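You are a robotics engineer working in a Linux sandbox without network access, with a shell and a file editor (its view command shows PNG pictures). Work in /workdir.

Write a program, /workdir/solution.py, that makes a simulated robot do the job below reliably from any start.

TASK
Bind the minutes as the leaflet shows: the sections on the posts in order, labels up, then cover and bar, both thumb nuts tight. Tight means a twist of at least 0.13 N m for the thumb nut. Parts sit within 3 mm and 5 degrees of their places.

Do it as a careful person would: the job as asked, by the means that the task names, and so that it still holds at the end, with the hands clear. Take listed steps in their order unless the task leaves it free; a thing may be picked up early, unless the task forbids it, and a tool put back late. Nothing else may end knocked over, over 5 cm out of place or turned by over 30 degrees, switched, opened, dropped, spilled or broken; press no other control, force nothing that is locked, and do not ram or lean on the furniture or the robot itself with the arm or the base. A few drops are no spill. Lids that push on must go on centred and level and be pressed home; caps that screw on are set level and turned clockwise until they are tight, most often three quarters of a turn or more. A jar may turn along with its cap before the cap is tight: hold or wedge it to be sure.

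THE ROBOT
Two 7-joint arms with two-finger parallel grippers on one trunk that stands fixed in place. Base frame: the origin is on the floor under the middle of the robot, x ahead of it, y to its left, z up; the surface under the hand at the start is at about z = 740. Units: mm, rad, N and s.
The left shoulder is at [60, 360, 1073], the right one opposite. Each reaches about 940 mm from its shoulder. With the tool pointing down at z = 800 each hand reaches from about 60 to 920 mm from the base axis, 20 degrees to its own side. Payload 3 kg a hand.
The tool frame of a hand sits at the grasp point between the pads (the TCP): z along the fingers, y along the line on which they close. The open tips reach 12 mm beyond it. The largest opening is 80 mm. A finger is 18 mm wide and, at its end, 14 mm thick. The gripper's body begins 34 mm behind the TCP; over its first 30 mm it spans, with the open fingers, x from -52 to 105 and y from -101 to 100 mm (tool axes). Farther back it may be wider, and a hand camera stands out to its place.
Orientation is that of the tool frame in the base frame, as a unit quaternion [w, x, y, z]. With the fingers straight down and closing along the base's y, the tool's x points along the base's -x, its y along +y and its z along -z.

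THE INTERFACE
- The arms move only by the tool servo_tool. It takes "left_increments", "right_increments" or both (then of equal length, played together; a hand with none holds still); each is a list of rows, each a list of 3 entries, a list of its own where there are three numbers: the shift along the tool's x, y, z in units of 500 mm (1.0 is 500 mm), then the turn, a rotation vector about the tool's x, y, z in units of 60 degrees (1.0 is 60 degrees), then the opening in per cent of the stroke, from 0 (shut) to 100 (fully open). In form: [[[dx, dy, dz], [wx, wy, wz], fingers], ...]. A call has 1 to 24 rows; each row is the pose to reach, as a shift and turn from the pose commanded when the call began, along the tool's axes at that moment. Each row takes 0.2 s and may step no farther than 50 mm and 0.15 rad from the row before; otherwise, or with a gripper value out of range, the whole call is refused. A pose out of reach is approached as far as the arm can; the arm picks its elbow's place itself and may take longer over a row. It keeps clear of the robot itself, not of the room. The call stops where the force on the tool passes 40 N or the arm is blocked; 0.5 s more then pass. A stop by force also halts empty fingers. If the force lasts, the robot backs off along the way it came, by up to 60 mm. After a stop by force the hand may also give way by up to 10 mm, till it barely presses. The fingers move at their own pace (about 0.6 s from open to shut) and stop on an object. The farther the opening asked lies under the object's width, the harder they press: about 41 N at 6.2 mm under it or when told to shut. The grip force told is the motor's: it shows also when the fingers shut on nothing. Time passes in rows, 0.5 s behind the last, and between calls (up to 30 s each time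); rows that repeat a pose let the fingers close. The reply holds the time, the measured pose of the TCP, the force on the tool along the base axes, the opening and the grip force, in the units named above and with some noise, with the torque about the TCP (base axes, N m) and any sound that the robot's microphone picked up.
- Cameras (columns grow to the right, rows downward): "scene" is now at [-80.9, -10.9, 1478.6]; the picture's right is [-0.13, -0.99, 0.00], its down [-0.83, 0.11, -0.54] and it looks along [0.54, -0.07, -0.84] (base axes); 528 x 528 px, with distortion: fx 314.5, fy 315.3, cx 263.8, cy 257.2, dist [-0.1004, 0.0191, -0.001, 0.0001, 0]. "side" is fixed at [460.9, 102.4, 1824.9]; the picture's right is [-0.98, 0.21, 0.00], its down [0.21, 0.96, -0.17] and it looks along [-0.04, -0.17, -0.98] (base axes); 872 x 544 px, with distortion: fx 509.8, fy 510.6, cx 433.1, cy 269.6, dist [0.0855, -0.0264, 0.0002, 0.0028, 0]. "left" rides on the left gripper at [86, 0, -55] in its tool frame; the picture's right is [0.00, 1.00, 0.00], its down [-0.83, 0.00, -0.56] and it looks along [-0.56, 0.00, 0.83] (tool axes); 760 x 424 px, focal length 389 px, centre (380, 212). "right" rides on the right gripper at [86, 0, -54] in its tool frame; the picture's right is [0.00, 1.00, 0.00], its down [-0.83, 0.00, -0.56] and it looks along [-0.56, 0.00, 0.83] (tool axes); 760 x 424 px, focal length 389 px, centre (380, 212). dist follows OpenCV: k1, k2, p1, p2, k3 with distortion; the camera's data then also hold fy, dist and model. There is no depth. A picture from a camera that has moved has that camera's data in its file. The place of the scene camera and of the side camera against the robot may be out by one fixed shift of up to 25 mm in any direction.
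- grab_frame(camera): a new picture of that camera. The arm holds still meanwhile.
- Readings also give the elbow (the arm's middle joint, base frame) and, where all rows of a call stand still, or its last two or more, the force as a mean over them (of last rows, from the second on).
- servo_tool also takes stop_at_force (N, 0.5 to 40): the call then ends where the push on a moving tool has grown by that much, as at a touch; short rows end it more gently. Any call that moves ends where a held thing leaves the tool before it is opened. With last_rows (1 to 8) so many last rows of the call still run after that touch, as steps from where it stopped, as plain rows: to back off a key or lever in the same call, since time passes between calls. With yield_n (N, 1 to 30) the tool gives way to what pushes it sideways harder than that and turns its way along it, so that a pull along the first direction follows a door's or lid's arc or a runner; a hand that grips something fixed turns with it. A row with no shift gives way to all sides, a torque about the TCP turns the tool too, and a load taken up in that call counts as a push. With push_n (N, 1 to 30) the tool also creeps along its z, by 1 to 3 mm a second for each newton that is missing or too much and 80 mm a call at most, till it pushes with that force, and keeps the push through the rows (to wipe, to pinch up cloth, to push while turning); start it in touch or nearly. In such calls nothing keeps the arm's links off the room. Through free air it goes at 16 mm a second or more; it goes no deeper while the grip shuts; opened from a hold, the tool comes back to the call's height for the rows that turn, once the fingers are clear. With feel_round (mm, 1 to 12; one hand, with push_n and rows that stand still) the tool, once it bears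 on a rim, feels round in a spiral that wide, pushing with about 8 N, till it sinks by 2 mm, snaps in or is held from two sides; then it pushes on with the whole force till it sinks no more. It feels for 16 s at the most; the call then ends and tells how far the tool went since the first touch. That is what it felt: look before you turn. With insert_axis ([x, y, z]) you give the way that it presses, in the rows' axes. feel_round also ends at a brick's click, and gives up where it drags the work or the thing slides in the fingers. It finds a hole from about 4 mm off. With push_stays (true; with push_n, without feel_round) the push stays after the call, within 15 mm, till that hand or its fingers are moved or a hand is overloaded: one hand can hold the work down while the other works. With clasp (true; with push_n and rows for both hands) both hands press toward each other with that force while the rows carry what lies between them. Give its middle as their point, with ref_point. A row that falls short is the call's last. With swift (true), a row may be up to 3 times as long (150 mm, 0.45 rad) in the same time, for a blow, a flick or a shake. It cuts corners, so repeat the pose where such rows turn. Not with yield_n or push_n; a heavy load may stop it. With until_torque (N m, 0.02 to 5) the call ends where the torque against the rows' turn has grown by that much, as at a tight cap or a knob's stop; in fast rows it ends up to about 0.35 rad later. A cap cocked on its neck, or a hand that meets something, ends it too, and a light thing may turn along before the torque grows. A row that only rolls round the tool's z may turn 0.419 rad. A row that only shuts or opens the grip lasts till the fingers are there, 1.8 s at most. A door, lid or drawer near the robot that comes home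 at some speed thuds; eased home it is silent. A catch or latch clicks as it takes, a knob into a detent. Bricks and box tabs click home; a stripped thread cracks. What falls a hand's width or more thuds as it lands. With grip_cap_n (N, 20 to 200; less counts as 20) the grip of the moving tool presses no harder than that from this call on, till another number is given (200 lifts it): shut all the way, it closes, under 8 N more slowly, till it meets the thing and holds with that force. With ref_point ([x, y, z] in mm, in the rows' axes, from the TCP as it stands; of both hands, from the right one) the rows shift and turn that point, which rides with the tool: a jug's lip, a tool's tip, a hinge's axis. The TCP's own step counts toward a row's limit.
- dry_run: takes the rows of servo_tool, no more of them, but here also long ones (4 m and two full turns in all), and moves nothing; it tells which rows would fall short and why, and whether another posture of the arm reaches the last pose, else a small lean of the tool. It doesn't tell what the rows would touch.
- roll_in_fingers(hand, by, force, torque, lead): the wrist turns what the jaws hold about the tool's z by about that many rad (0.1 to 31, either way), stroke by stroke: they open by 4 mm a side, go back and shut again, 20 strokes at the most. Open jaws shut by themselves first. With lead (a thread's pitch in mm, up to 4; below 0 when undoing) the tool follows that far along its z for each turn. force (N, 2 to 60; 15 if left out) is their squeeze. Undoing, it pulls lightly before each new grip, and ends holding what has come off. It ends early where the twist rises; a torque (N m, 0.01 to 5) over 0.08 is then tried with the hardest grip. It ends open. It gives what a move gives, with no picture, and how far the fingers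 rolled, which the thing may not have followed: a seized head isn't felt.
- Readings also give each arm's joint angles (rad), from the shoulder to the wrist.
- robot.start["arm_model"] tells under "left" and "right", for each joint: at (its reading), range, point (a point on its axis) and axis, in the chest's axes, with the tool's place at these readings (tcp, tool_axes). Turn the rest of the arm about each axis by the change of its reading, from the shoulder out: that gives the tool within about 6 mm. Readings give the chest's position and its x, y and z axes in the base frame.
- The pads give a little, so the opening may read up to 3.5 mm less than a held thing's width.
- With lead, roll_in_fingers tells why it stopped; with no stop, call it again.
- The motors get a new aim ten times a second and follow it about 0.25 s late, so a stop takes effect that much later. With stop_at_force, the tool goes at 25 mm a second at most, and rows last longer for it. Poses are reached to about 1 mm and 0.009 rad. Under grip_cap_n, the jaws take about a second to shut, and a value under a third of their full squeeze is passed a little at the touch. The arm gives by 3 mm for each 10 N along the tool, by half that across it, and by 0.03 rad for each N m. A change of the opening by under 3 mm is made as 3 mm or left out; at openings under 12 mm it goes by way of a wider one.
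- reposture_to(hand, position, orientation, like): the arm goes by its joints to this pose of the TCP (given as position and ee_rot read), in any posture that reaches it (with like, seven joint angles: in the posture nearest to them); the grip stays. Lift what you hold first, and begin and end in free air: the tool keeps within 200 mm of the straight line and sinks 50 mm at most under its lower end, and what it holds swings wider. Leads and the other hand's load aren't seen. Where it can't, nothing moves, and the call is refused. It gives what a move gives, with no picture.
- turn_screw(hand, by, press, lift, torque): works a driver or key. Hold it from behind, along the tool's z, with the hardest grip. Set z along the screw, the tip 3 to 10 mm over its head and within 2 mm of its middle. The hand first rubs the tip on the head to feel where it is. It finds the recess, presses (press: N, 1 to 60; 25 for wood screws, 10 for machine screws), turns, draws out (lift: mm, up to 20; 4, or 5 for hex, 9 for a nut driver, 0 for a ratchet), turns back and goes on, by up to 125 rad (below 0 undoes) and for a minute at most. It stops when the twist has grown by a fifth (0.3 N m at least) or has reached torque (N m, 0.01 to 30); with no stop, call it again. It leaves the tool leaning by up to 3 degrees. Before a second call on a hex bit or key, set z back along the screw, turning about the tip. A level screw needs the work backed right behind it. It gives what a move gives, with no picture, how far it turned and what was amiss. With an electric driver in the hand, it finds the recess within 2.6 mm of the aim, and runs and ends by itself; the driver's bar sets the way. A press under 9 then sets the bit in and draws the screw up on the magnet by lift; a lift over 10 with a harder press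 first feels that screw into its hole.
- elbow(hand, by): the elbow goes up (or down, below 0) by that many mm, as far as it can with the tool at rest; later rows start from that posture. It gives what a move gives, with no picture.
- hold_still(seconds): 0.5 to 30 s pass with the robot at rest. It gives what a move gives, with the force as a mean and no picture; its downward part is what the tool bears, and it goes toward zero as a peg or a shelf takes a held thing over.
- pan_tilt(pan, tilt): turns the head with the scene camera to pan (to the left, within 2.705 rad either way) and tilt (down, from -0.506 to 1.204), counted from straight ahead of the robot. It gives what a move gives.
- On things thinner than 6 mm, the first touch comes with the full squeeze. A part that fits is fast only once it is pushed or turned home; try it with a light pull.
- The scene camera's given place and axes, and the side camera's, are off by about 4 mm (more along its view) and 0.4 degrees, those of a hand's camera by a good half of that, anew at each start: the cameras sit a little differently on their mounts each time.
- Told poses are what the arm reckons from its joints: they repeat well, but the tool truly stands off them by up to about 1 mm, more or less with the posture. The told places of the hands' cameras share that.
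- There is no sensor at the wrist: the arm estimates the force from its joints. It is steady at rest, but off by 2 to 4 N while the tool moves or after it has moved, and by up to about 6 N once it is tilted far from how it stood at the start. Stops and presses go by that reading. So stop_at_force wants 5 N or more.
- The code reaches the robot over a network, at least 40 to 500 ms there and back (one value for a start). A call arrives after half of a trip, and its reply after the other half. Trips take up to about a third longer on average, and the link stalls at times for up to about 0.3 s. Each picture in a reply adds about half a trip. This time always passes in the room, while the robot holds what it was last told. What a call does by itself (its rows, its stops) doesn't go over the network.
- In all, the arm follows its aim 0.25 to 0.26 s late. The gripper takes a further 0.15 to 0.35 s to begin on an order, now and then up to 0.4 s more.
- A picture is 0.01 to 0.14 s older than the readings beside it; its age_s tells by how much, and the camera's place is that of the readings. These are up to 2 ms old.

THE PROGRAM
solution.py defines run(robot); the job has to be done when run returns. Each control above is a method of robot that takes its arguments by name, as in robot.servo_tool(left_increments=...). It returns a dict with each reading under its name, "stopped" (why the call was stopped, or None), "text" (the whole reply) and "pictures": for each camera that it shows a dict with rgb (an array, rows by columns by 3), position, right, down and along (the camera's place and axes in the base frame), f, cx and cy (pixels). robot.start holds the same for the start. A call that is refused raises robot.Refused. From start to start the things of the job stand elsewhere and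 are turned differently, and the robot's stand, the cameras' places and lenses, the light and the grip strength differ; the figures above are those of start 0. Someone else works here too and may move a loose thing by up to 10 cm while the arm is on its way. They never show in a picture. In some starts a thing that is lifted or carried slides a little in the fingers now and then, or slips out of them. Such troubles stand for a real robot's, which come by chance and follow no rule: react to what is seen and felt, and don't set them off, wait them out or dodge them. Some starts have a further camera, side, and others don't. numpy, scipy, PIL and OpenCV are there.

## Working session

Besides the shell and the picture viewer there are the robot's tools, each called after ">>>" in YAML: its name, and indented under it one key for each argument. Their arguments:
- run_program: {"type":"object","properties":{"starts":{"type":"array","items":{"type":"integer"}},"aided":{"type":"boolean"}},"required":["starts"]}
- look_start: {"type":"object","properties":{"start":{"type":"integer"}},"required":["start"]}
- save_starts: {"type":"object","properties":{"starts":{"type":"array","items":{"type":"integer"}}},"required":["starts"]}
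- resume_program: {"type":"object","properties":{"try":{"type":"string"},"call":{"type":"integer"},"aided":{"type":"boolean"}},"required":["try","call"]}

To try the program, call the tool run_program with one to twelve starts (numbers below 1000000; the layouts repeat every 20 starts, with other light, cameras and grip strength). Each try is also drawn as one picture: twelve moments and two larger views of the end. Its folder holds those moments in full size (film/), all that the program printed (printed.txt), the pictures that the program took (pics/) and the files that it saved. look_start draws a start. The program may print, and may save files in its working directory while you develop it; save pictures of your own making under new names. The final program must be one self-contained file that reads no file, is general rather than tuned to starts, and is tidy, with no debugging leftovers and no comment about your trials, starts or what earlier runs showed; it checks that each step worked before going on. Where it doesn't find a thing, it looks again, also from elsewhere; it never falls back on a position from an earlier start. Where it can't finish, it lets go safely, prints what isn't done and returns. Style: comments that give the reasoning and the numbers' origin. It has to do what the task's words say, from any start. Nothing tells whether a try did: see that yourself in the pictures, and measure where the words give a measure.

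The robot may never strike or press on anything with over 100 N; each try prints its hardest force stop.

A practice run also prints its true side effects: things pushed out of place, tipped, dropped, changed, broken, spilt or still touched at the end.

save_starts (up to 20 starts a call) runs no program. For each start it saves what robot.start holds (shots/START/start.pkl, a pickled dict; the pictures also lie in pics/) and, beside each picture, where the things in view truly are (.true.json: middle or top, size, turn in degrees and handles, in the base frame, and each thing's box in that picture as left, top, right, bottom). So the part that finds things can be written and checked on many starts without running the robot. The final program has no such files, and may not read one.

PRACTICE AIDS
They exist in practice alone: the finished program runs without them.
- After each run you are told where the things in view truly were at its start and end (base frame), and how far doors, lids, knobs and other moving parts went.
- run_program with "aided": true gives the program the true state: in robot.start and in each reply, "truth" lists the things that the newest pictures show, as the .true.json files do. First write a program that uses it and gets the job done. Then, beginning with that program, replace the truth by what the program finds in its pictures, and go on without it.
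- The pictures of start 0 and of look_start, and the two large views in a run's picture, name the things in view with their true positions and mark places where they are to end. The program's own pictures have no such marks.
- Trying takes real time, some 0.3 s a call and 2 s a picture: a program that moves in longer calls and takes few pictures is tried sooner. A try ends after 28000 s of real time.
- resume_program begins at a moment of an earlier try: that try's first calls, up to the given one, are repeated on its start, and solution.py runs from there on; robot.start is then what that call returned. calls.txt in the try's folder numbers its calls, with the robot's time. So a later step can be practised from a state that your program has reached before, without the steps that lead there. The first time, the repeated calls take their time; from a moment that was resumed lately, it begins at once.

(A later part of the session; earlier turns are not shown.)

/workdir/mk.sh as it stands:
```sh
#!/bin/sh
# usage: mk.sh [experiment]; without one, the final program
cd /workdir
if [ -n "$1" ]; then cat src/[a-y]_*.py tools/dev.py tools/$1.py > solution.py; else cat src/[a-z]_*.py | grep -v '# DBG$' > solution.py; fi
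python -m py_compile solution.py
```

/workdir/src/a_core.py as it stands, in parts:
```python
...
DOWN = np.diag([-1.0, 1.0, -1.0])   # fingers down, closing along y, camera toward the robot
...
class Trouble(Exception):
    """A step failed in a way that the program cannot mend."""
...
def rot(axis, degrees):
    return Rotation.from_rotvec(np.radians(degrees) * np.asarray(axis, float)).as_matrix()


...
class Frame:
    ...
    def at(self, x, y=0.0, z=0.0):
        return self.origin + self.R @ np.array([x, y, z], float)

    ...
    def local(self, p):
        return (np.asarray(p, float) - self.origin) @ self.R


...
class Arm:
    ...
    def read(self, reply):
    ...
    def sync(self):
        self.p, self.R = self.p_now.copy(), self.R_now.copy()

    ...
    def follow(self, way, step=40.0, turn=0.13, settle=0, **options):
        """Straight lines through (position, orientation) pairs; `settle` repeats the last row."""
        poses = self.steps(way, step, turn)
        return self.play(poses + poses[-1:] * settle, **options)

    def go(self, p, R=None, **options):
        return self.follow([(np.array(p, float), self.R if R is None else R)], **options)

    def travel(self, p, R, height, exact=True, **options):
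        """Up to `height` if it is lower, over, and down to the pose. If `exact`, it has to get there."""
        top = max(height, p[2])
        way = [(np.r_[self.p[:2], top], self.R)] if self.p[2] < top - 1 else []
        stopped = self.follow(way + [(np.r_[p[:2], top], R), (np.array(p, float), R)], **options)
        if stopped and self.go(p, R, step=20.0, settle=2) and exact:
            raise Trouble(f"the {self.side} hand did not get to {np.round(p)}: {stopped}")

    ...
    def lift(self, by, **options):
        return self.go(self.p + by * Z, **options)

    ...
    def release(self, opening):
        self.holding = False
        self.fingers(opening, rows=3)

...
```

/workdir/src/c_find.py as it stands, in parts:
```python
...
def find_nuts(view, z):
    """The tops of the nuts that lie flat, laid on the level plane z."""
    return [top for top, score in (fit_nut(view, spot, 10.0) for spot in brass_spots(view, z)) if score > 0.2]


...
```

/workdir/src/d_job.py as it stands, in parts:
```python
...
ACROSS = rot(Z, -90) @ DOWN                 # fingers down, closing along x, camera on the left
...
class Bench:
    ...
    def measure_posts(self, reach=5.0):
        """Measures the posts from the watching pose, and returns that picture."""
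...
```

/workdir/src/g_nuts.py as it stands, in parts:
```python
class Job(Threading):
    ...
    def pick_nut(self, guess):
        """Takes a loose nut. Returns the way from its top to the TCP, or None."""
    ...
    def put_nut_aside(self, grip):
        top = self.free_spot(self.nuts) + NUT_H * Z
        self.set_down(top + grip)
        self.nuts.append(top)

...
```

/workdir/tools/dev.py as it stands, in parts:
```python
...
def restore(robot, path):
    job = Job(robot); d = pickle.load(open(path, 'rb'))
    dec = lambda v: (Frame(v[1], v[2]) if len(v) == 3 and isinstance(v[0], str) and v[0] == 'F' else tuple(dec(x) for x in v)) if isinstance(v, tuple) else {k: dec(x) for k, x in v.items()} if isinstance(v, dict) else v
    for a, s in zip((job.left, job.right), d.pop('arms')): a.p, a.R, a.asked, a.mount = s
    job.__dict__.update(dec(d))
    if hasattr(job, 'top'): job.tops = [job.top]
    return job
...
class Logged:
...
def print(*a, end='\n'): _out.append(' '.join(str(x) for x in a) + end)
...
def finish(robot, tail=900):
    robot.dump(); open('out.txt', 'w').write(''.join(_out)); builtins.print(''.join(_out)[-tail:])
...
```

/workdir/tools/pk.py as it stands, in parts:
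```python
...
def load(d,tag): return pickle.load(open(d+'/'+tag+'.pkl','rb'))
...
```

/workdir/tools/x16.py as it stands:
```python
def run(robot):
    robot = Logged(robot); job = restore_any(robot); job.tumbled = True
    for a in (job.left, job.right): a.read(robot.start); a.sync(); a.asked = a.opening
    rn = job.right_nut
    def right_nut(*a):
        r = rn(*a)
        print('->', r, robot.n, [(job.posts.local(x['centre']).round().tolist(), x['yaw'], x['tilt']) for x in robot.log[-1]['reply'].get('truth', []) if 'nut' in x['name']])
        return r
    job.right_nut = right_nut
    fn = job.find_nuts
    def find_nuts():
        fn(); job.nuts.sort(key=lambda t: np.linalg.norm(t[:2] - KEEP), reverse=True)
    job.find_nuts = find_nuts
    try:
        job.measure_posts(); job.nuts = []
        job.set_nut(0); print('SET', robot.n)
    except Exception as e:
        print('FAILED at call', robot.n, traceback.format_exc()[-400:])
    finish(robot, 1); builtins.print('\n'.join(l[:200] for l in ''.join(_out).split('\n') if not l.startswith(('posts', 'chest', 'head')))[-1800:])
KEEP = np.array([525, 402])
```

>>> resume_program:
  try: "068_start315"
  call: 403
  aided: true

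```text
start 315: the program ran to its end; ended at 734 s after 0 calls; force stops 0; side effects: none; picture: runs/071_start315/film.png
truly, at the start (base frame, mm): orange section middle [608.0, -168.0, 829.0], turned 44.0 degrees; purple section middle [608.0, -285.0, 829.0], turned 43.0 degrees; blue section middle [608.0, -90.0, 829.0], turned 42.0 degrees; green section middle [608.0, -207.0, 829.0], turned 42.0 degrees; yellow section middle [608.0, -129.0, 829.0], turned 41.0 degrees; red section middle [608.0, -246.0, 829.0], turned 40.0 degrees; binder cover middle [608.0, -324.0, 825.0], turned -55.0 degrees; clamp bar middle [618.0, 260.0, 763.0], turned -90.0 degrees; thumb nut middle [605.0, 342.0, 756.0], turned 69.0 degrees; thumb nut middle [525.0, 402.0, 756.0], turned 100.0 degrees; binder back middle [623.0, 70.0, 774.0], turned -90.0 degrees; binder leaflet middle [906.0, 130.0, 873.0], turned -89.0 degrees; binding board middle [588.0, 50.0, 764.0], turned -90.0 degrees; white lead middle [694.0, -540.0, 743.0]; white plug middle [785.0, -504.0, 747.0], turned -90.0 degrees
truly, at the end (base frame, mm): orange section middle [616.0, 96.0, 762.0], turned -94.0 degrees; purple section middle [616.0, 96.0, 767.0], turned -94.0 degrees; blue section middle [616.0, 95.0, 772.0], turned -94.0 degrees; green section middle [616.0, 95.0, 777.0], turned -94.0 degrees; yellow section middle [616.0, 95.0, 782.0], turned -94.0 degrees; red section middle [616.0, 94.0, 787.0], turned -94.0 degrees; binder cover middle [617.0, 100.0, 791.0], turned -95.0 degrees; clamp bar middle [621.0, 161.0, 801.0], turned -94.0 degrees; thumb nut middle [525.0, 402.0, 756.0], turned 100.0 degrees; binding board middle [588.0, 50.0, 764.0], turned -90.0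 degrees; binder back middle [617.0, 101.0, 781.0], turned -94.0 degrees; binder leaflet middle [906.0, 130.0, 873.0], turned -89.0 degrees
[573.2, 16.8, 911.5] [420.1, -466.8, 1120.0] ['/workdir/runs/067_start315/log.pkl', '/workdir/runs/068_start315/drop_47.pkl', '/workdir/runs/068_start315/drop_181.pkl', '/workdir/runs/068_start315/drop_87.pkl', '/workdir/runs/068_start315/drop_148.pkl', '/workdir/runs/068_start315/log.pkl', '/workdir/runs/068_start315/drop_14.pkl', '/workdir/runs/065_start300/log.pkl', '/workdir/runs/069_start315/log.pkl', '/workdir/runs/066_start300/log.pkl']
[600.14 157.95 849.3 ] [ 420.   -467.16 1120.  ]
```

```bash
cd /workdir && sed -i 's/job = restore_any(robot)/job = restore(robot, STATE)/' tools/x16.py && echo "STATE = '/workdir/runs/068_start315/drop_181.pkl'" >> tools/x16.py && ./mk.sh x16 && echo BUILT
```

```text
BUILT
```

>>> resume_program:
  try: "068_start315"
  call: 403
  aided: true

```text
start 315: the program ran to its end; ended at 766 s after 16 calls; force stops 0; side effects: none; picture: runs/072_start315/film.png
truly, at the start (base frame, mm): orange section middle [608.0, -168.0, 829.0], turned 44.0 degrees; purple section middle [608.0, -285.0, 829.0], turned 43.0 degrees; blue section middle [608.0, -90.0, 829.0], turned 42.0 degrees; green section middle [608.0, -207.0, 829.0], turned 42.0 degrees; yellow section middle [608.0, -129.0, 829.0], turned 41.0 degrees; red section middle [608.0, -246.0, 829.0], turned 40.0 degrees; binder cover middle [608.0, -324.0, 825.0], turned -55.0 degrees; clamp bar middle [618.0, 260.0, 763.0], turned -90.0 degrees; thumb nut middle [605.0, 342.0, 756.0], turned 69.0 degrees; thumb nut middle [525.0, 402.0, 756.0], turned 100.0 degrees; binder back middle [623.0,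 70.0, 774.0], turned -90.0 degrees; binder leaflet middle [906.0, 130.0, 873.0], turned -89.0 degrees; binding board middle [588.0, 50.0, 764.0], turned -90.0 degrees; white lead middle [694.0, -540.0, 743.0]; white plug middle [785.0, -504.0, 747.0], turned -90.0 degrees
truly, at the end (base frame, mm): orange section middle [616.0, 96.0, 762.0], turned -94.0 degrees; purple section middle [616.0, 96.0, 767.0], turned -94.0 degrees; blue section middle [616.0, 95.0, 772.0], turned -94.0 degrees; green section middle [616.0, 95.0, 777.0], turned -94.0 degrees; yellow section middle [616.0, 95.0, 782.0], turned -94.0 degrees; red section middle [616.0, 94.0, 787.0], turned -94.0 degrees; binder cover middle [617.0, 100.0, 791.0], turned -95.0 degrees; clamp bar middle [621.0, 161.0, 801.0], turned -94.0 degrees; thumb nut middle [576.0, 187.0, 756.0], turned -69.0 degrees; thumb nut middle [525.0, 402.0, 756.0], turned 100.0 degrees; binder back middle [617.0, 101.0, 781.0], turned -94.0 degrees; binding board middle [588.0, 50.0, 764.0], turned -90.0 degrees; binder leaflet middle [906.0, 130.0, 873.0], turned -89.0 degrees


FAILED at call 16 Traceback (most recent call last):
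  File "solution.py", line 1727, in run
    job.measure_posts(); job.nuts = []
    ~~~~~~~~~~~~~~~~~^^
  File "solution.py", line 799, in measure_posts
    raise Trouble("the posts are not in sight")
<run_path>.Trouble: the posts are not in sight
```

```bash
cd /workdir && cat runs/072_start315/out.txt; ls runs/072_start315/pics | tail; python - <<'E'
import pickle, numpy as np
d=pickle.load(open('runs/068_start315/drop_181.pkl','rb'))
print(d['posts'], d['home'], d['stack'], d['tops'], d['nut_on'])
L=pickle.load(open('runs/068_start315/log.pkl','rb'))
for e in L[180:186]: print(e['n'], e['name'], [ (t['name'],t['centre']) for t in e['reply'].get('truth',[]) if 'bar' in t['name'] or 'nut' in t['name']])
E
cat runs/068_start315/out.txt | tail -30
```

```text
posts [ 1.1  3.7 11.7] -2.97 [0.68, 0.5]
posts [ 1.6  3.4 12.8] -4.5 [0.61, 0.65]
posts [-2.6 -4.  12.9] 0.26 [0.74, 0.71]
posts [-2.9 -4.4 12.8] 0.68 [0.69, 0.62]
posts [-3.5 -4.  11.8] 0.32 [0.81, 0.65]
FAILED at call 16 Traceback (most recent call last):
  File "solution.py", line 1727, in run
    job.measure_posts(); job.nuts = []
    ~~~~~~~~~~~~~~~~~^^
  File "solution.py", line 799, in measure_posts
    raise Trouble("the posts are not in sight")
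<run_path>.Trouble: the posts are not in sight

464_left.json
464_left.png
466_left.json
466_left.png
468_left.json
468_left.png
471_left.json
471_left.png
473_left.json
473_left.png
('F', array([620.13608517, 158.12595979, 799.3       ]), 0.39321650993620527) ('F', array([623.33909418, 132.83520349, 799.28097158]), 0.2742118394699017) 36.0 ['navy'] [False, False]
181 hold_still [('clamp bar', [627.0, 162.0, 788.0]), ('thumb nut', [602.0, 208.0, 756.0]), ('thumb nut', [525.0, 402.0, 756.0])]
182 servo_tool [('clamp bar', [627.0, 162.0, 788.0]), ('thumb nut', [602.0, 208.0, 756.0]), ('thumb nut', [525.0, 402.0, 756.0])]
183 grab_frame [('clamp bar', [627.0, 162.0, 788.0]), ('thumb nut', [602.0, 208.0, 756.0]), ('thumb nut', [525.0, 402.0, 756.0])]
184 servo_tool [('clamp bar', [627.0, 162.0, 788.0]), ('thumb nut', [602.0, 208.0, 756.0]), ('thumb nut', [525.0, 402.0, 756.0])]
185 grab_frame [('clamp bar', [627.0, 162.0, 788.0]), ('thumb nut', [602.0, 208.0, 756.0]), ('thumb nut', [525.0, 402.0, 756.0])]
186 servo_tool [('clamp bar', [627.0, 162.0, 788.0]), ('thumb nut', [602.0, 208.0, 756.0]), ('thumb nut', [525.0, 402.0, 756.0])]
posts [-2.2 -5.4 -9.2] -6.09 [0.15, 0.23]
posts [-0.7 14.4  4.2] 1.45 [0.26, 0.47]
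posts [-0.4  0.6  0.3] 0.65 [0.69, 0.63]
nut [-0.18 -0.12  0.  ] 0.61
nut grip 22.4 [-0.53 -0.    2.5 ] 40.6
!! 146 play2 None ['heard: thud']
saved drop_148 clock 674.7
DROPPED
posts [ 0.  -0.   0.7] -0.75 [0.64, 0.58]
nut [-0.57 -0.48  0.  ] 0.62
nut grip 22.4 [0.01 0.   2.5 ] 40.2
tip [-0.34  0.96  0.  ] 0.56
sunk [ 0.   -0.16 -4.8 ] [ 0.1 -3.4  0. ]
nut [0.47 1.39 0.  ] 0.6
nut grip 22.4 [-0.42 -0.    1.7 ] 39.8
saved drop_181 clock 730.6
DROPPED
posts [ 5.1  4.9 -1.6] 3.5 [0.69, 0.36]
posts [ 6.3  5.4 -0.2] 0.03 [0.71, 0.64]
nut [-0.06  1.46  0.  ] 0.51
nut grip 22.1 [-0.    0.27  2.6 ] 40.4
tip [-0.05  0.25  0.  ] 0.61
sunk [ 0.24  0.07 -0.2 ] [-1.7  2.   9. ]
!! 200 play2 stopped in row 2 (left hand): it sank and bears again, or is held from two sides; the comm []
felt [ 0.54  2.97 -9.1 ]  went since the first touch: [0.3, 3.1, -8.9]
chest position: [0.1, -0.0, 1073.0]
chest axes: [[1.0, 0.0, 0.0], [0.0, 1.0, 0.0], [0.0, 0.0, 1.0]]
head pan, tilt: [-0.03, 0.97]
stopped in row 2 (left hand): it sank and bears again, or is held from two sides; the commanded pose is now the measured one
!! 204 play2 stopped in row 6 (left hand): the held thing left the tool; the commanded pose is now the  ['heard: thud']
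```

View /workdir/runs/072_start315/film.png

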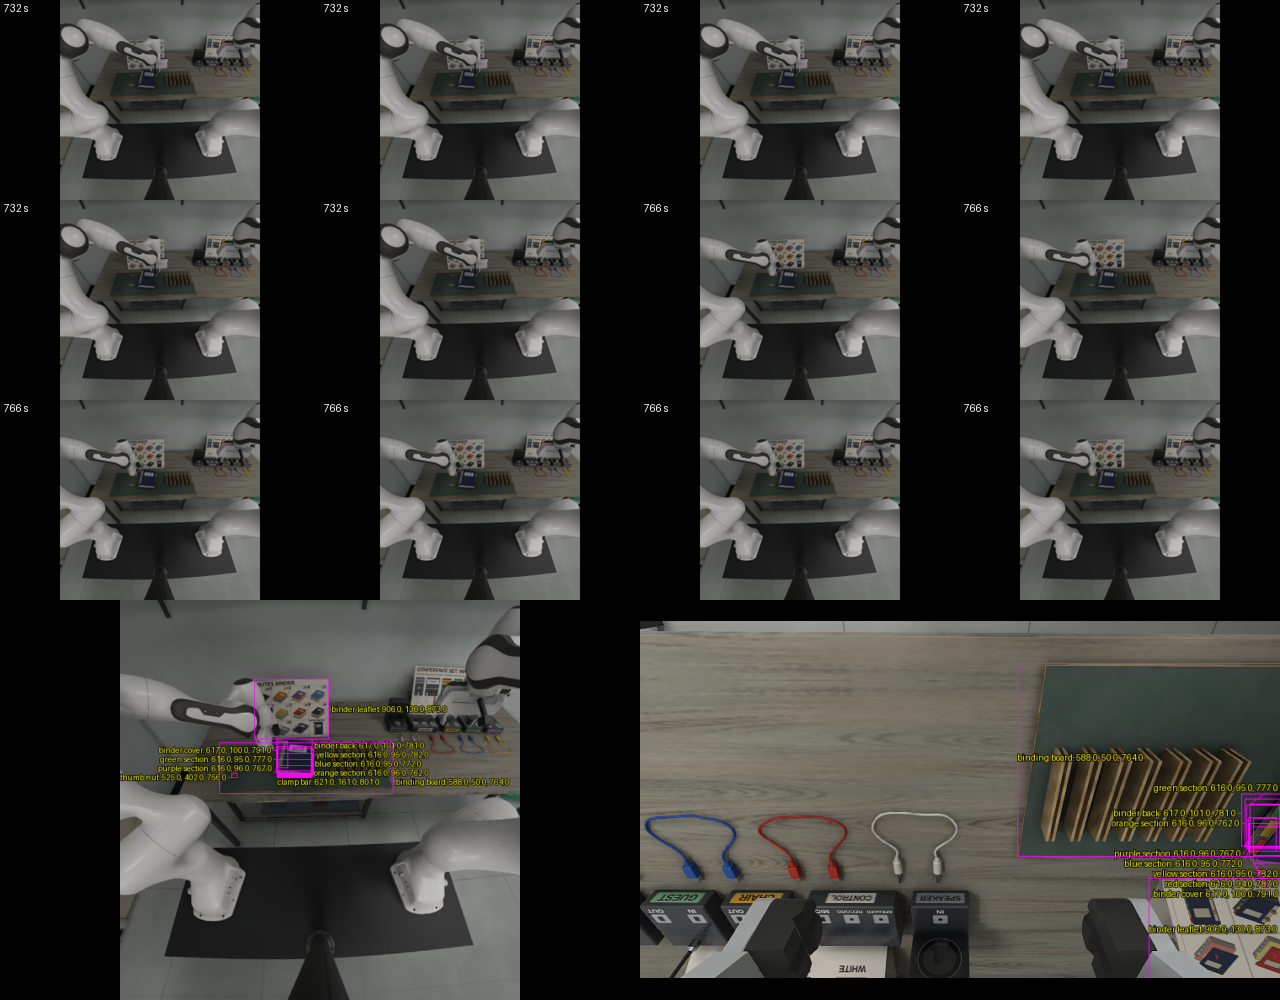

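```bash
cd /workdir && cat > tools/x18.py <<'E'
def run(robot):
    robot = Logged(robot); job = restore(robot, f'/workdir/runs/{RUN}/end.pkl'); job.nut_on = [False, False]
    for a in (job.left, job.right): a.read(robot.start); a.sync(); a.asked = a.opening
    job.measure_posts(); job.find_nuts()
    hand = job.left; lines = []
    def tb():
        t = [x for x in robot.log[-1]['reply'].get('truth', []) if 'nut' in x['name']]
        return [((job.posts.local(x['centre']).round() + [0, 0, 50]).astype(int).tolist(), x.get('tilt')) for x in t]
    keep = job.nuts[1]
    try:
        grip = job.pick_nut(job.nuts[0])
        for x, y, yaw, lean, z in TRIALS:
            spot = job.posts.at(x, y, z - 50)
            hand.travel(spot + 60 * Z, job.home.R @ rot(Z, yaw) @ DOWN @ rot(Y, lean), job.floor + 150, exact=False)
            hand.go(spot, step=10.)
            hand.release(45.); hand.follow([(hand.p + 80 * Z, hand.R), (hand.p + 80 * Z, job.home.R @ ACROSS)])
            job.tumbled = True
            print('DROP'); lines.append(f'\n@{robot.n}')
            for attempt in range(8):
                job.find_nuts(); job.nuts.sort(key=lambda t: -np.linalg.norm(t[:2] - keep[:2]))
                lines.append(str([t for t in tb() if np.linalg.norm(job.posts.at(*t[0])[:2] - keep[:2]) > 15]))
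                try: grip = job.pick_nut(job.nuts[0])
                except Dropped: lines.append('slip'); continue
                if grip is not None: break
            else: raise Trouble('no')
            lines.append(f'held {robot.n} {[t[1] for t in tb() if t[0][2] > 40]}')
    except Exception as e:
        lines.append(f'FAILED {robot.n} ' + traceback.format_exc()[-250:])
    finish(robot, 1); builtins.print(' '.join(lines))
TRIALS = [(0, 170, -90, 60, 40), (40, 200, -30, 70, 60), (-20, 60, -120, 65, 70), (0, -60, -90, 65, 80)]
RUN = '061_start315'
E
./mk.sh x18 && echo BUILT
```

```text
BUILT
```

>>> resume_program:
  try: "061_start315"
  call: 222
  aided: true

```text
start 315: the program ran to its end; ended at 572 s after 79 calls; force stops 0; side effects: minutes nut0 is still touched; picture: runs/073_start315/film.png
truly, at the start (base frame, mm): orange section middle [608.0, -168.0, 829.0], turned 44.0 degrees; purple section middle [608.0, -285.0, 829.0], turned 43.0 degrees; blue section middle [608.0, -90.0, 829.0], turned 42.0 degrees; green section middle [608.0, -207.0, 829.0], turned 42.0 degrees; yellow section middle [608.0, -129.0, 829.0], turned 41.0 degrees; red section middle [608.0, -246.0, 829.0], turned 40.0 degrees; binder cover middle [608.0, -324.0, 825.0], turned -55.0 degrees; clamp bar middle [618.0, 260.0, 763.0], turned -90.0 degrees; thumb nut middle [605.0, 342.0, 756.0], turned 69.0 degrees; thumb nut middle [525.0, 402.0, 756.0], turned 100.0 degrees; binder back middle [623.0, 70.0, 774.0], turned -90.0 degrees; binder leaflet middle [906.0, 130.0, 873.0], turned -89.0 degrees; binding board middle [588.0, 50.0, 764.0], turned -90.0 degrees; white lead middle [694.0, -540.0, 743.0]; white plug middle [785.0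, -504.0, 747.0], turned -90.0 degrees
truly, at the end (base frame, mm): orange section middle [622.0, 67.0, 755.0], turned -90.0 degrees; purple section middle [622.0, 66.0, 760.0], turned -90.0 degrees; blue section middle [623.0, 66.0, 765.0], turned -90.0 degrees; green section middle [623.0, 66.0, 770.0], turned -90.0 degrees; yellow section middle [623.0, 66.0, 775.0], turned -90.0 degrees; red section middle [623.0, 66.0, 780.0], turned -90.0 degrees; binder cover middle [622.0, 72.0, 784.0], turned -90.0 degrees; clamp bar middle [623.0, 134.0, 788.0], turned -90.0 degrees; thumb nut middle [624.0, 100.0, 830.0], turned -172.0 degrees; thumb nut middle [525.0, 402.0, 756.0], turned 100.0 degrees; binder back middle [623.0, 72.0, 774.0], turned -90.0 degrees; binding board middle [588.0, 50.0, 764.0], turned -90.0 degrees; binder leaflet middle [906.0, 130.0, 873.0], turned -89.0 degrees



@15 [([0, 189, 7], 0)] held 26 [0] 
@31 [([17, 209, 7], 0)] held 42 [0] 
@46 [([-10, 75, 7], 0)] [([53, 65, 7], 0)] held 64 [0] 
@68 [([0, -35, 44], 0)] held 79 [0]
```

```bash
cd /workdir && grep -v "^posts" runs/073_start315/out.txt | cut -c1-200
```

```text
nut [-0.38 -0.16  0.  ] 0.59
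nut grip 22.7 [-0.68 -0.    1.8 ] 39.6
DROP
nut [-0.59 -0.23  0.  ] 0.61
ways [(np.float64(0.945), 749, [-0.0, -0.0, -1.0]), (np.float64(0.897), 749, [0.0, 0.0, 1.0])] 0.897
nut grip 22.7 [-1.02 -0.    2.3 ] 40.3
!! 30 release None ['heard: thud']
DROP
nut [-0.34 -0.19  0.  ] 0.6
ways [(np.float64(0.959), 749, [-0.0, -0.0, -1.0]), (np.float64(0.89), 749, [0.0, 0.0, 1.0])] 0.89
nut grip 22.4 [0.67 0.   2.5 ] 39.9
DROP
nut [63.59 -8.58  0.  ] 0.72
ways [(np.float64(0.933), 749, [-0.0, -0.0, -1.0]), (np.float64(0.909), 749, [0.0, 0.0, 1.0])] 0.909
nut [-0.69 -0.69  0.  ] 0.71
ways [(np.float64(0.967), 749, [-0.0, -0.0, -1.0]), (np.float64(0.897), 749, [0.0, 0.0, 1.0])] 0.897
nut grip 23.0 [ 0.31 -1.15  3.4 ] 40.2
DROP
nut [-0.77  0.68  0.  ] 0.58
ways [(np.float64(0.847), 785, [-0.0, -0.0, -1.0]), (np.float64(0.8), 785, [0.0, 0.0, 1.0])] 0.8
nut grip 22.7 [-1.13 -0.01  3.3 ] 40.0
```

```bash
cd /workdir && python - <<'E'
s=open('tools/x18.py').read()
s=s.replace("""            spot = job.posts.at(x, y, z - 50)
""","""            job.put_nut_aside(grip); top = job.nuts.pop()
            R = job.home.R @ rot(Z, -90) @ DOWN @ rot(Y, -28); p = top - 5 * Z - R @ [3, 0, 10]
            hand.travel(p + 20 * Z, R, job.floor + 100); hand.go(p, step=5., settle=2); hand.grip(24); hand.lift(60)
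            spot = job.posts.at(x, y, z - 50)
""")
s=s.replace("TRIALS = [(0, 170, -90, 60, 40), (40, 200, -30, 70, 60), (-20, 60, -120, 65, 70), (0, -60, -90, 65, 80)]","TRIALS = [(0, 170, -90, 70, 50), (40, 200, -120, 85, 70), (-20, 70, -120, 75, 80), (0, -60, -90, 80, 100)]")
open('tools/x18.py','w').write(s)
E
./mk.sh x18 && echo BUILT
```

```text
BUILT
```

>>> resume_program:
  try: "061_start315"
  call: 222
  aided: true

```text
start 315: the program ran to its end; ended at 666 s after 129 calls; force stops 0; side effects: minutes nut0 is still touched; picture: runs/074_start315/film.png
truly, at the start (base frame, mm): orange section middle [608.0, -168.0, 829.0], turned 44.0 degrees; purple section middle [608.0, -285.0, 829.0], turned 43.0 degrees; blue section middle [608.0, -90.0, 829.0], turned 42.0 degrees; green section middle [608.0, -207.0, 829.0], turned 42.0 degrees; yellow section middle [608.0, -129.0, 829.0], turned 41.0 degrees; red section middle [608.0, -246.0, 829.0], turned 40.0 degrees; binder cover middle [608.0, -324.0, 825.0], turned -55.0 degrees; clamp bar middle [618.0, 260.0, 763.0], turned -90.0 degrees; thumb nut middle [605.0, 342.0, 756.0], turned 69.0 degrees; thumb nut middle [525.0, 402.0, 756.0], turned 100.0 degrees; binder back middle [623.0, 70.0, 774.0], turned -90.0 degrees; binder leaflet middle [906.0, 130.0, 873.0], turned -89.0 degrees; binding board middle [588.0, 50.0, 764.0], turned -90.0 degrees; white lead middle [694.0, -540.0, 743.0]; white plug middle [785.0, -504.0, 747.0], turned -90.0 degrees
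truly, at the end (base frame, mm): orange section middle [622.0, 66.0, 755.0], turned -90.0 degrees; purple section middle [622.0, 66.0, 760.0], turned -90.0 degrees; blue section middle [623.0, 66.0, 765.0], turned -90.0 degrees; green section middle [623.0, 66.0, 770.0], turned -90.0 degrees; yellow section middle [623.0, 66.0, 775.0], turned -90.0 degrees; red section middle [623.0, 66.0, 780.0], turned -90.0 degrees; binder cover middle [622.0, 71.0, 784.0], turned -90.0 degrees; clamp bar middle [623.0, 133.0, 788.0], turned -90.0 degrees; thumb nut middle [623.0, 111.0, 830.0], turned 0.0 degrees; thumb nut middle [525.0, 402.0, 756.0], turned 100.0 degrees; binder back middle [623.0, 72.0, 774.0], turned -90.0 degrees; binding board middle [588.0, 50.0, 764.0], turned -90.0 degrees; binder leaflet middle [906.0, 130.0, 873.0], turned -89.0 degrees



@23 [([0, 200, 7], 0)] held 34 [1] 
@46 [([49, 215, 12], 90)] [([-1, 228, 7], 0)] [([-53, 189, 7], 0)] held 83 [0] 
@95 [([-4, 98, 7], 0)] held 106 [0] 
@118 [([0, -25, 44], 0)] held 129 [0]
```

```bash
cd /workdir && grep -v "^posts" runs/074_start315/out.txt | cut -c1-200
```

```text
nut [-0.37 -0.22  0.  ] 0.59
nut grip 22.7 [-1.05 -0.01  2.  ] 39.6
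DROP
nut [-0.41 -0.11  0.  ] 0.6
ways [(np.float64(0.955), 749, [-0.0, -0.0, -1.0]), (np.float64(0.895), 749, [0.0, 0.0, 1.0])] 0.895
nut grip 22.7 [-0.82 -0.    1.9 ] 40.4
DROP
nut [-0.18 -3.59  0.  ] 0.0
ways [(np.float64(0.879), 749, [0.6, 0.8, 0.0]), (np.float64(0.857), 749, [0.7, 0.7, 0.0])] 0.659
righting 48 -124 [ 48.06 214.12 -37.98]
nut [ 6.38 -0.43  0.  ] 0.0
ways [(np.float64(0.483), 749, [0.0, 0.0, 1.0]), (np.float64(0.476), 749, [-0.0, -0.0, -1.0])] 0.483
nut [-0.08 -0.18  0.  ] 0.71
ways [(np.float64(0.964), 749, [-0.0, -0.0, -1.0]), (np.float64(0.904), 749, [0.0, 0.0, 1.0])] 0.904
nut grip 22.4 [ 0.07 -0.24  2.  ] 40.3
DROP
nut [-0.85 -0.17  0.  ] 0.63
ways [(np.float64(0.956), 749, [-0.0, -0.0, -1.0]), (np.float64(0.912), 749, [0.0, 0.0, 1.0])] 0.912
nut grip 22.4 [-0.42  0.41  1.8 ] 39.5
DROP
nut [-1.03  0.78  0.  ] 0.57
ways [(np.float64(0.869), 785, [-0.0, -0.0, -1.0]), (np.float64(0.813), 785, [0.0, 0.0, 1.0])] 0.813
nut grip 23.0 [-0.57 -0.    3.  ] 40.2
```

```bash
cd /workdir && cat > tools/x19.py <<'E'
def run(robot):
    global fit_tumbled_nut
    robot = Logged(robot); job = restore(robot, f'/workdir/runs/{RUN}/end.pkl'); job.nut_on = [False, False]
    for a in (job.left, job.right): a.read(robot.start); a.sync(); a.asked = a.opening
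    job.measure_posts(); job.find_nuts()
    hand = job.left; lines = []; job.tumbled = True
    keep = job.nuts[1]
    def tb():
        t = [x for x in robot.log[-1]['reply'].get('truth', []) if 'nut' in x['name'] and np.linalg.norm(np.array(x['centre'][:2]) - keep[:2]) > 15]
        return [((job.posts.local(x['centre']).round() + [0, 0, 50]).astype(int).tolist(), x.get('tilt')) for x in t]
    f0 = fit_tumbled_nut
    def flipped(*a):
        o, g, m, c = f0(*a); return o, g, m, -c
    try:
        for rounds in range(2):
            for phase in (flipped, f0):
                fit_tumbled_nut = phase
                for attempt in range(7):
                    job.find_nuts(); job.nuts.sort(key=lambda t: -np.linalg.norm(t[:2] - keep[:2]))
                    t = tb(); lines.append(f'{robot.n}{t}'); print('--', t)
                    if phase is flipped and t and t[0][1] > 170: break
                    try: grip = job.pick_nut(job.nuts[0])
                    except Dropped: lines.append('slip'); continue
                    if grip is not None:
                        lines.append(f'held {robot.n} {tb()}'); job.put_nut_aside(grip); break
                else: raise Trouble('no')
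                lines.append('\n')
    except Exception as e:
        lines.append(f'FAILED {robot.n} ' + traceback.format_exc()[-250:])
    finish(robot, 1); builtins.print(' '.join(lines))
RUN = '061_start315'
E
./mk.sh x19 && echo BUILT
```

```text
BUILT
```

>>> resume_program:
  try: "061_start315"
  call: 222
  aided: true

```text
start 315: the program ran to its end; ended at 829 s after 205 calls; force stops 0; side effects: none; picture: runs/075_start315/film.png
truly, at the start (base frame, mm): orange section middle [608.0, -168.0, 829.0], turned 44.0 degrees; purple section middle [608.0, -285.0, 829.0], turned 43.0 degrees; blue section middle [608.0, -90.0, 829.0], turned 42.0 degrees; green section middle [608.0, -207.0, 829.0], turned 42.0 degrees; yellow section middle [608.0, -129.0, 829.0], turned 41.0 degrees; red section middle [608.0, -246.0, 829.0], turned 40.0 degrees; binder cover middle [608.0, -324.0, 825.0], turned -55.0 degrees; clamp bar middle [618.0, 260.0, 763.0], turned -90.0 degrees; thumb nut middle [605.0, 342.0, 756.0], turned 69.0 degrees; thumb nut middle [525.0, 402.0, 756.0], turned 100.0 degrees; binder back middle [623.0, 70.0, 774.0], turned -90.0 degrees; binder leaflet middle [906.0, 130.0, 873.0], turned -89.0 degrees; binding board middle [588.0, 50.0, 764.0], turned -90.0 degrees; white lead middle [694.0, -540.0, 743.0]; white plug middle [785.0, -504.0, 747.0], turned -90.0 degrees
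truly, at the end (base frame, mm): orange section middle [622.0, 66.0, 755.0], turned -90.0 degrees; purple section middle [622.0, 66.0, 760.0], turned -90.0 degrees; blue section middle [623.0, 66.0, 765.0], turned -90.0 degrees; green section middle [623.0, 66.0, 770.0], turned -90.0 degrees; yellow section middle [623.0, 66.0, 775.0], turned -90.0 degrees; red section middle [623.0, 66.0, 780.0], turned -90.0 degrees; binder cover middle [622.0, 72.0, 784.0], turned -90.0 degrees; clamp bar middle [623.0, 135.0, 788.0], turned -90.0 degrees; thumb nut middle [617.0, 361.0, 756.0], turned 13.0 degrees; thumb nut middle [525.0, 402.0, 756.0], turned 100.0 degrees; binder back middle [623.0, 72.0, 774.0], turned -90.0 degrees; binding board middle [588.0, 50.0, 764.0], turned -90.0 degrees; binder leaflet middle [906.0, 130.0, 873.0], turned -89.0 degrees


6[([-14, 207, 7], 0)] 25[([1, 205, 12], 90)] 42[([-5, 226, 7], 180)] 
 44[([-5, 226, 7], 180)] 63[([-8, 225, 12], 90)] 80[([-6, 225, 7], 0)] held 89 [([-6, 226, 80], 1)] 
 95[([-2, 226, 7], 0)] slip 111[([11, 230, 7], 0)] 130[([-4, 225, 12], 90)] 147[([-4, 225, 7], 180)] 
 149[([-4, 225, 7], 180)] 156[([-57, 188, 7], 180)] 175[([-7, 219, 12], 90)] 192[([-5, 225, 7], 0)] held 201 [([-6, 226, 80], 0)]
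```

```bash
cd /workdir && cp -r src tmp/src_075 && ./mk.sh && awk 'length>112 {print FILENAME": "FNR": "length": "$0}' src/*.py | grep -v "# DBG"; python - <<'E'
import ast,re
s=open('/workdir/solution.py').read(); t=ast.parse(s)
names=set()
for n in ast.walk(t):
    if isinstance(n,(ast.FunctionDef,ast.ClassDef)): names.add(n.name)
for n in t.body:
    if isinstance(n,ast.Assign):
        for x in ast.walk(n.targets[0]):
            if isinstance(x,ast.Name): names.add(x.id)
for n in sorted(names):
    c=len(re.findall(r'\b'+n+r'\b',s))
    if c<2: print('unused',n)
E
python -m pyflakes solution.py 2>&1 | head
```

```text
src/b_see.py: 50: 114:         fit = fit + least_squares(lambda s: np.r_[trust * (normals @ s[:2] + s[2] - edge), 0.5 * (fit[2] + s[2])],
src/c_find.py: 100: 114:     shift, score = fit_outline(view.smooth, pixels, normals, int(np.ceil(reach_mm * pixels_per_mm(view, centre))))
src/c_find.py: 114: 114:         beside = [cv2.warpAffine(image, np.column_stack([np.eye(2), mm * step]), size) for mm in (-13, -7, 7, 13)]
src/c_find.py: 156: 118:     near = np.linalg.norm(np.dstack([columns, rows]) - view.project(point), axis=-1) < 15 * pixels_per_mm(view, point)
src/c_find.py: 167: 115:             cv2.fillConvexPoly(mask, cv2.convexHull(np.round(8 * view.project(rims)).astype(np.int32)), 1, shift=3)
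src/c_find.py: 174: 113:     ways = [(-Z, NUT_H - KNURL_H / 2), (Z, KNURL_H / 2)] + [(rot(Z, yaw) @ X, NUT_R) for yaw in range(0, 360, 8)]
src/c_find.py: 179: 113:         fits.append((np.mean([np.sum(a & b) / max(np.sum(a | b), 1) for a, b in pairs]), ground, middle, collar))
src/c_find.py: 209: 114:     seen = np.ma.masked_invalid([view.sample(grid, coloured(view.red, view.blue, colour, 0.25).astype(np.float32))
src/c_find.py: 248: 115:     one, other = (view.sample(middle + np.dstack([x, ys, 0 * x]) @ axes.T, view.smooth).min(-1) for x in (xs, -xs))
src/c_find.py: 328: 114:             best = profile[peaks].sum(), [Frame(frame.at(xs[np.argmax(fit[i])], ys[i]), frame.yaw) for i in peaks]
src/d_job.py: 157: 116:             view = self.look_from(self.left, P.at(x, y, 130), P.at(x, y - 130), P.R @ X, P.origin[2] + 45, settle=3)
src/d_job.py: 270: 114:             return [[x, y, z] for x in np.arange(xs[0], xs[1] + 1, 4.0) for y in np.arange(ys[0], ys[1] + 1, 4.0)]
src/e_fallen.py: 114: 121:                 return rack.at(rack.local(tab)[0] - x, rack.local(tab)[1], SECTION_HEIGHT / 2), rack.R @ rot(X, 90), True
src/e_fallen.py: 134: 114:         strip = (FINGER_TIP + SHEET_GRIP) / 2       # the fingers stand astride the middle of what they reach over
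src/e_fallen.py: 151: 119:         hand.go(np.r_[goal.at(aside)[:2], hand.p[2]], goal.R @ ACROSS, step=5.0, turn=0.05, push_n=6, stop_at_force=15)
src/e_fallen.py: 210: 133:             under = [tab for edge, tab in self.slots.values() if tab is not None and abs((edge.origin - middle) @ axes[:, 1]) < half]
src/e_fallen.py: 214: 117:         return (x, SHEET_GRIP) if self.tip_up(Swing(rim, axes[:, 1], axes[:, 2], rim[2] - self.floor), 0.0) else None
src/f_sheets.py: 10: 116:         hand.go(np.r_[hand.p[:2], self.floor + (CARRY if far > 0 else CARRY_LOW) + SHEET_GRIP - grip[1]], step=25.0)
src/f_sheets.py: 12: 124:         hand.follow(past + [(self.posts.at(grip[0], -150, CARRY_LOW - POST_H + SHEET_GRIP - grip[1]), self.posts.R @ DOWN)])
src/f_sheets.py: 128: 118:         threaded = self.posts.at(0, size_of(colour)[1] / 2 - HOLE_TO_EDGE, self.stack + thickness_of(colour) - POST_H)
src/g_nuts.py: 47: 118:         a, b = (triangulate(views, [find_hole(view, hole, 10.0)[0] for view in views]) for hole in guess.points(PAIR))
src/g_nuts.py: 163: 113:         turns = [(yaw, lean, 0.25 * abs(lean) + 0.01 * abs(yaw)) for yaw in YAWS for lean in (0, -8, 8, -15, 15)]
python3.13: No module named pyflakes
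```

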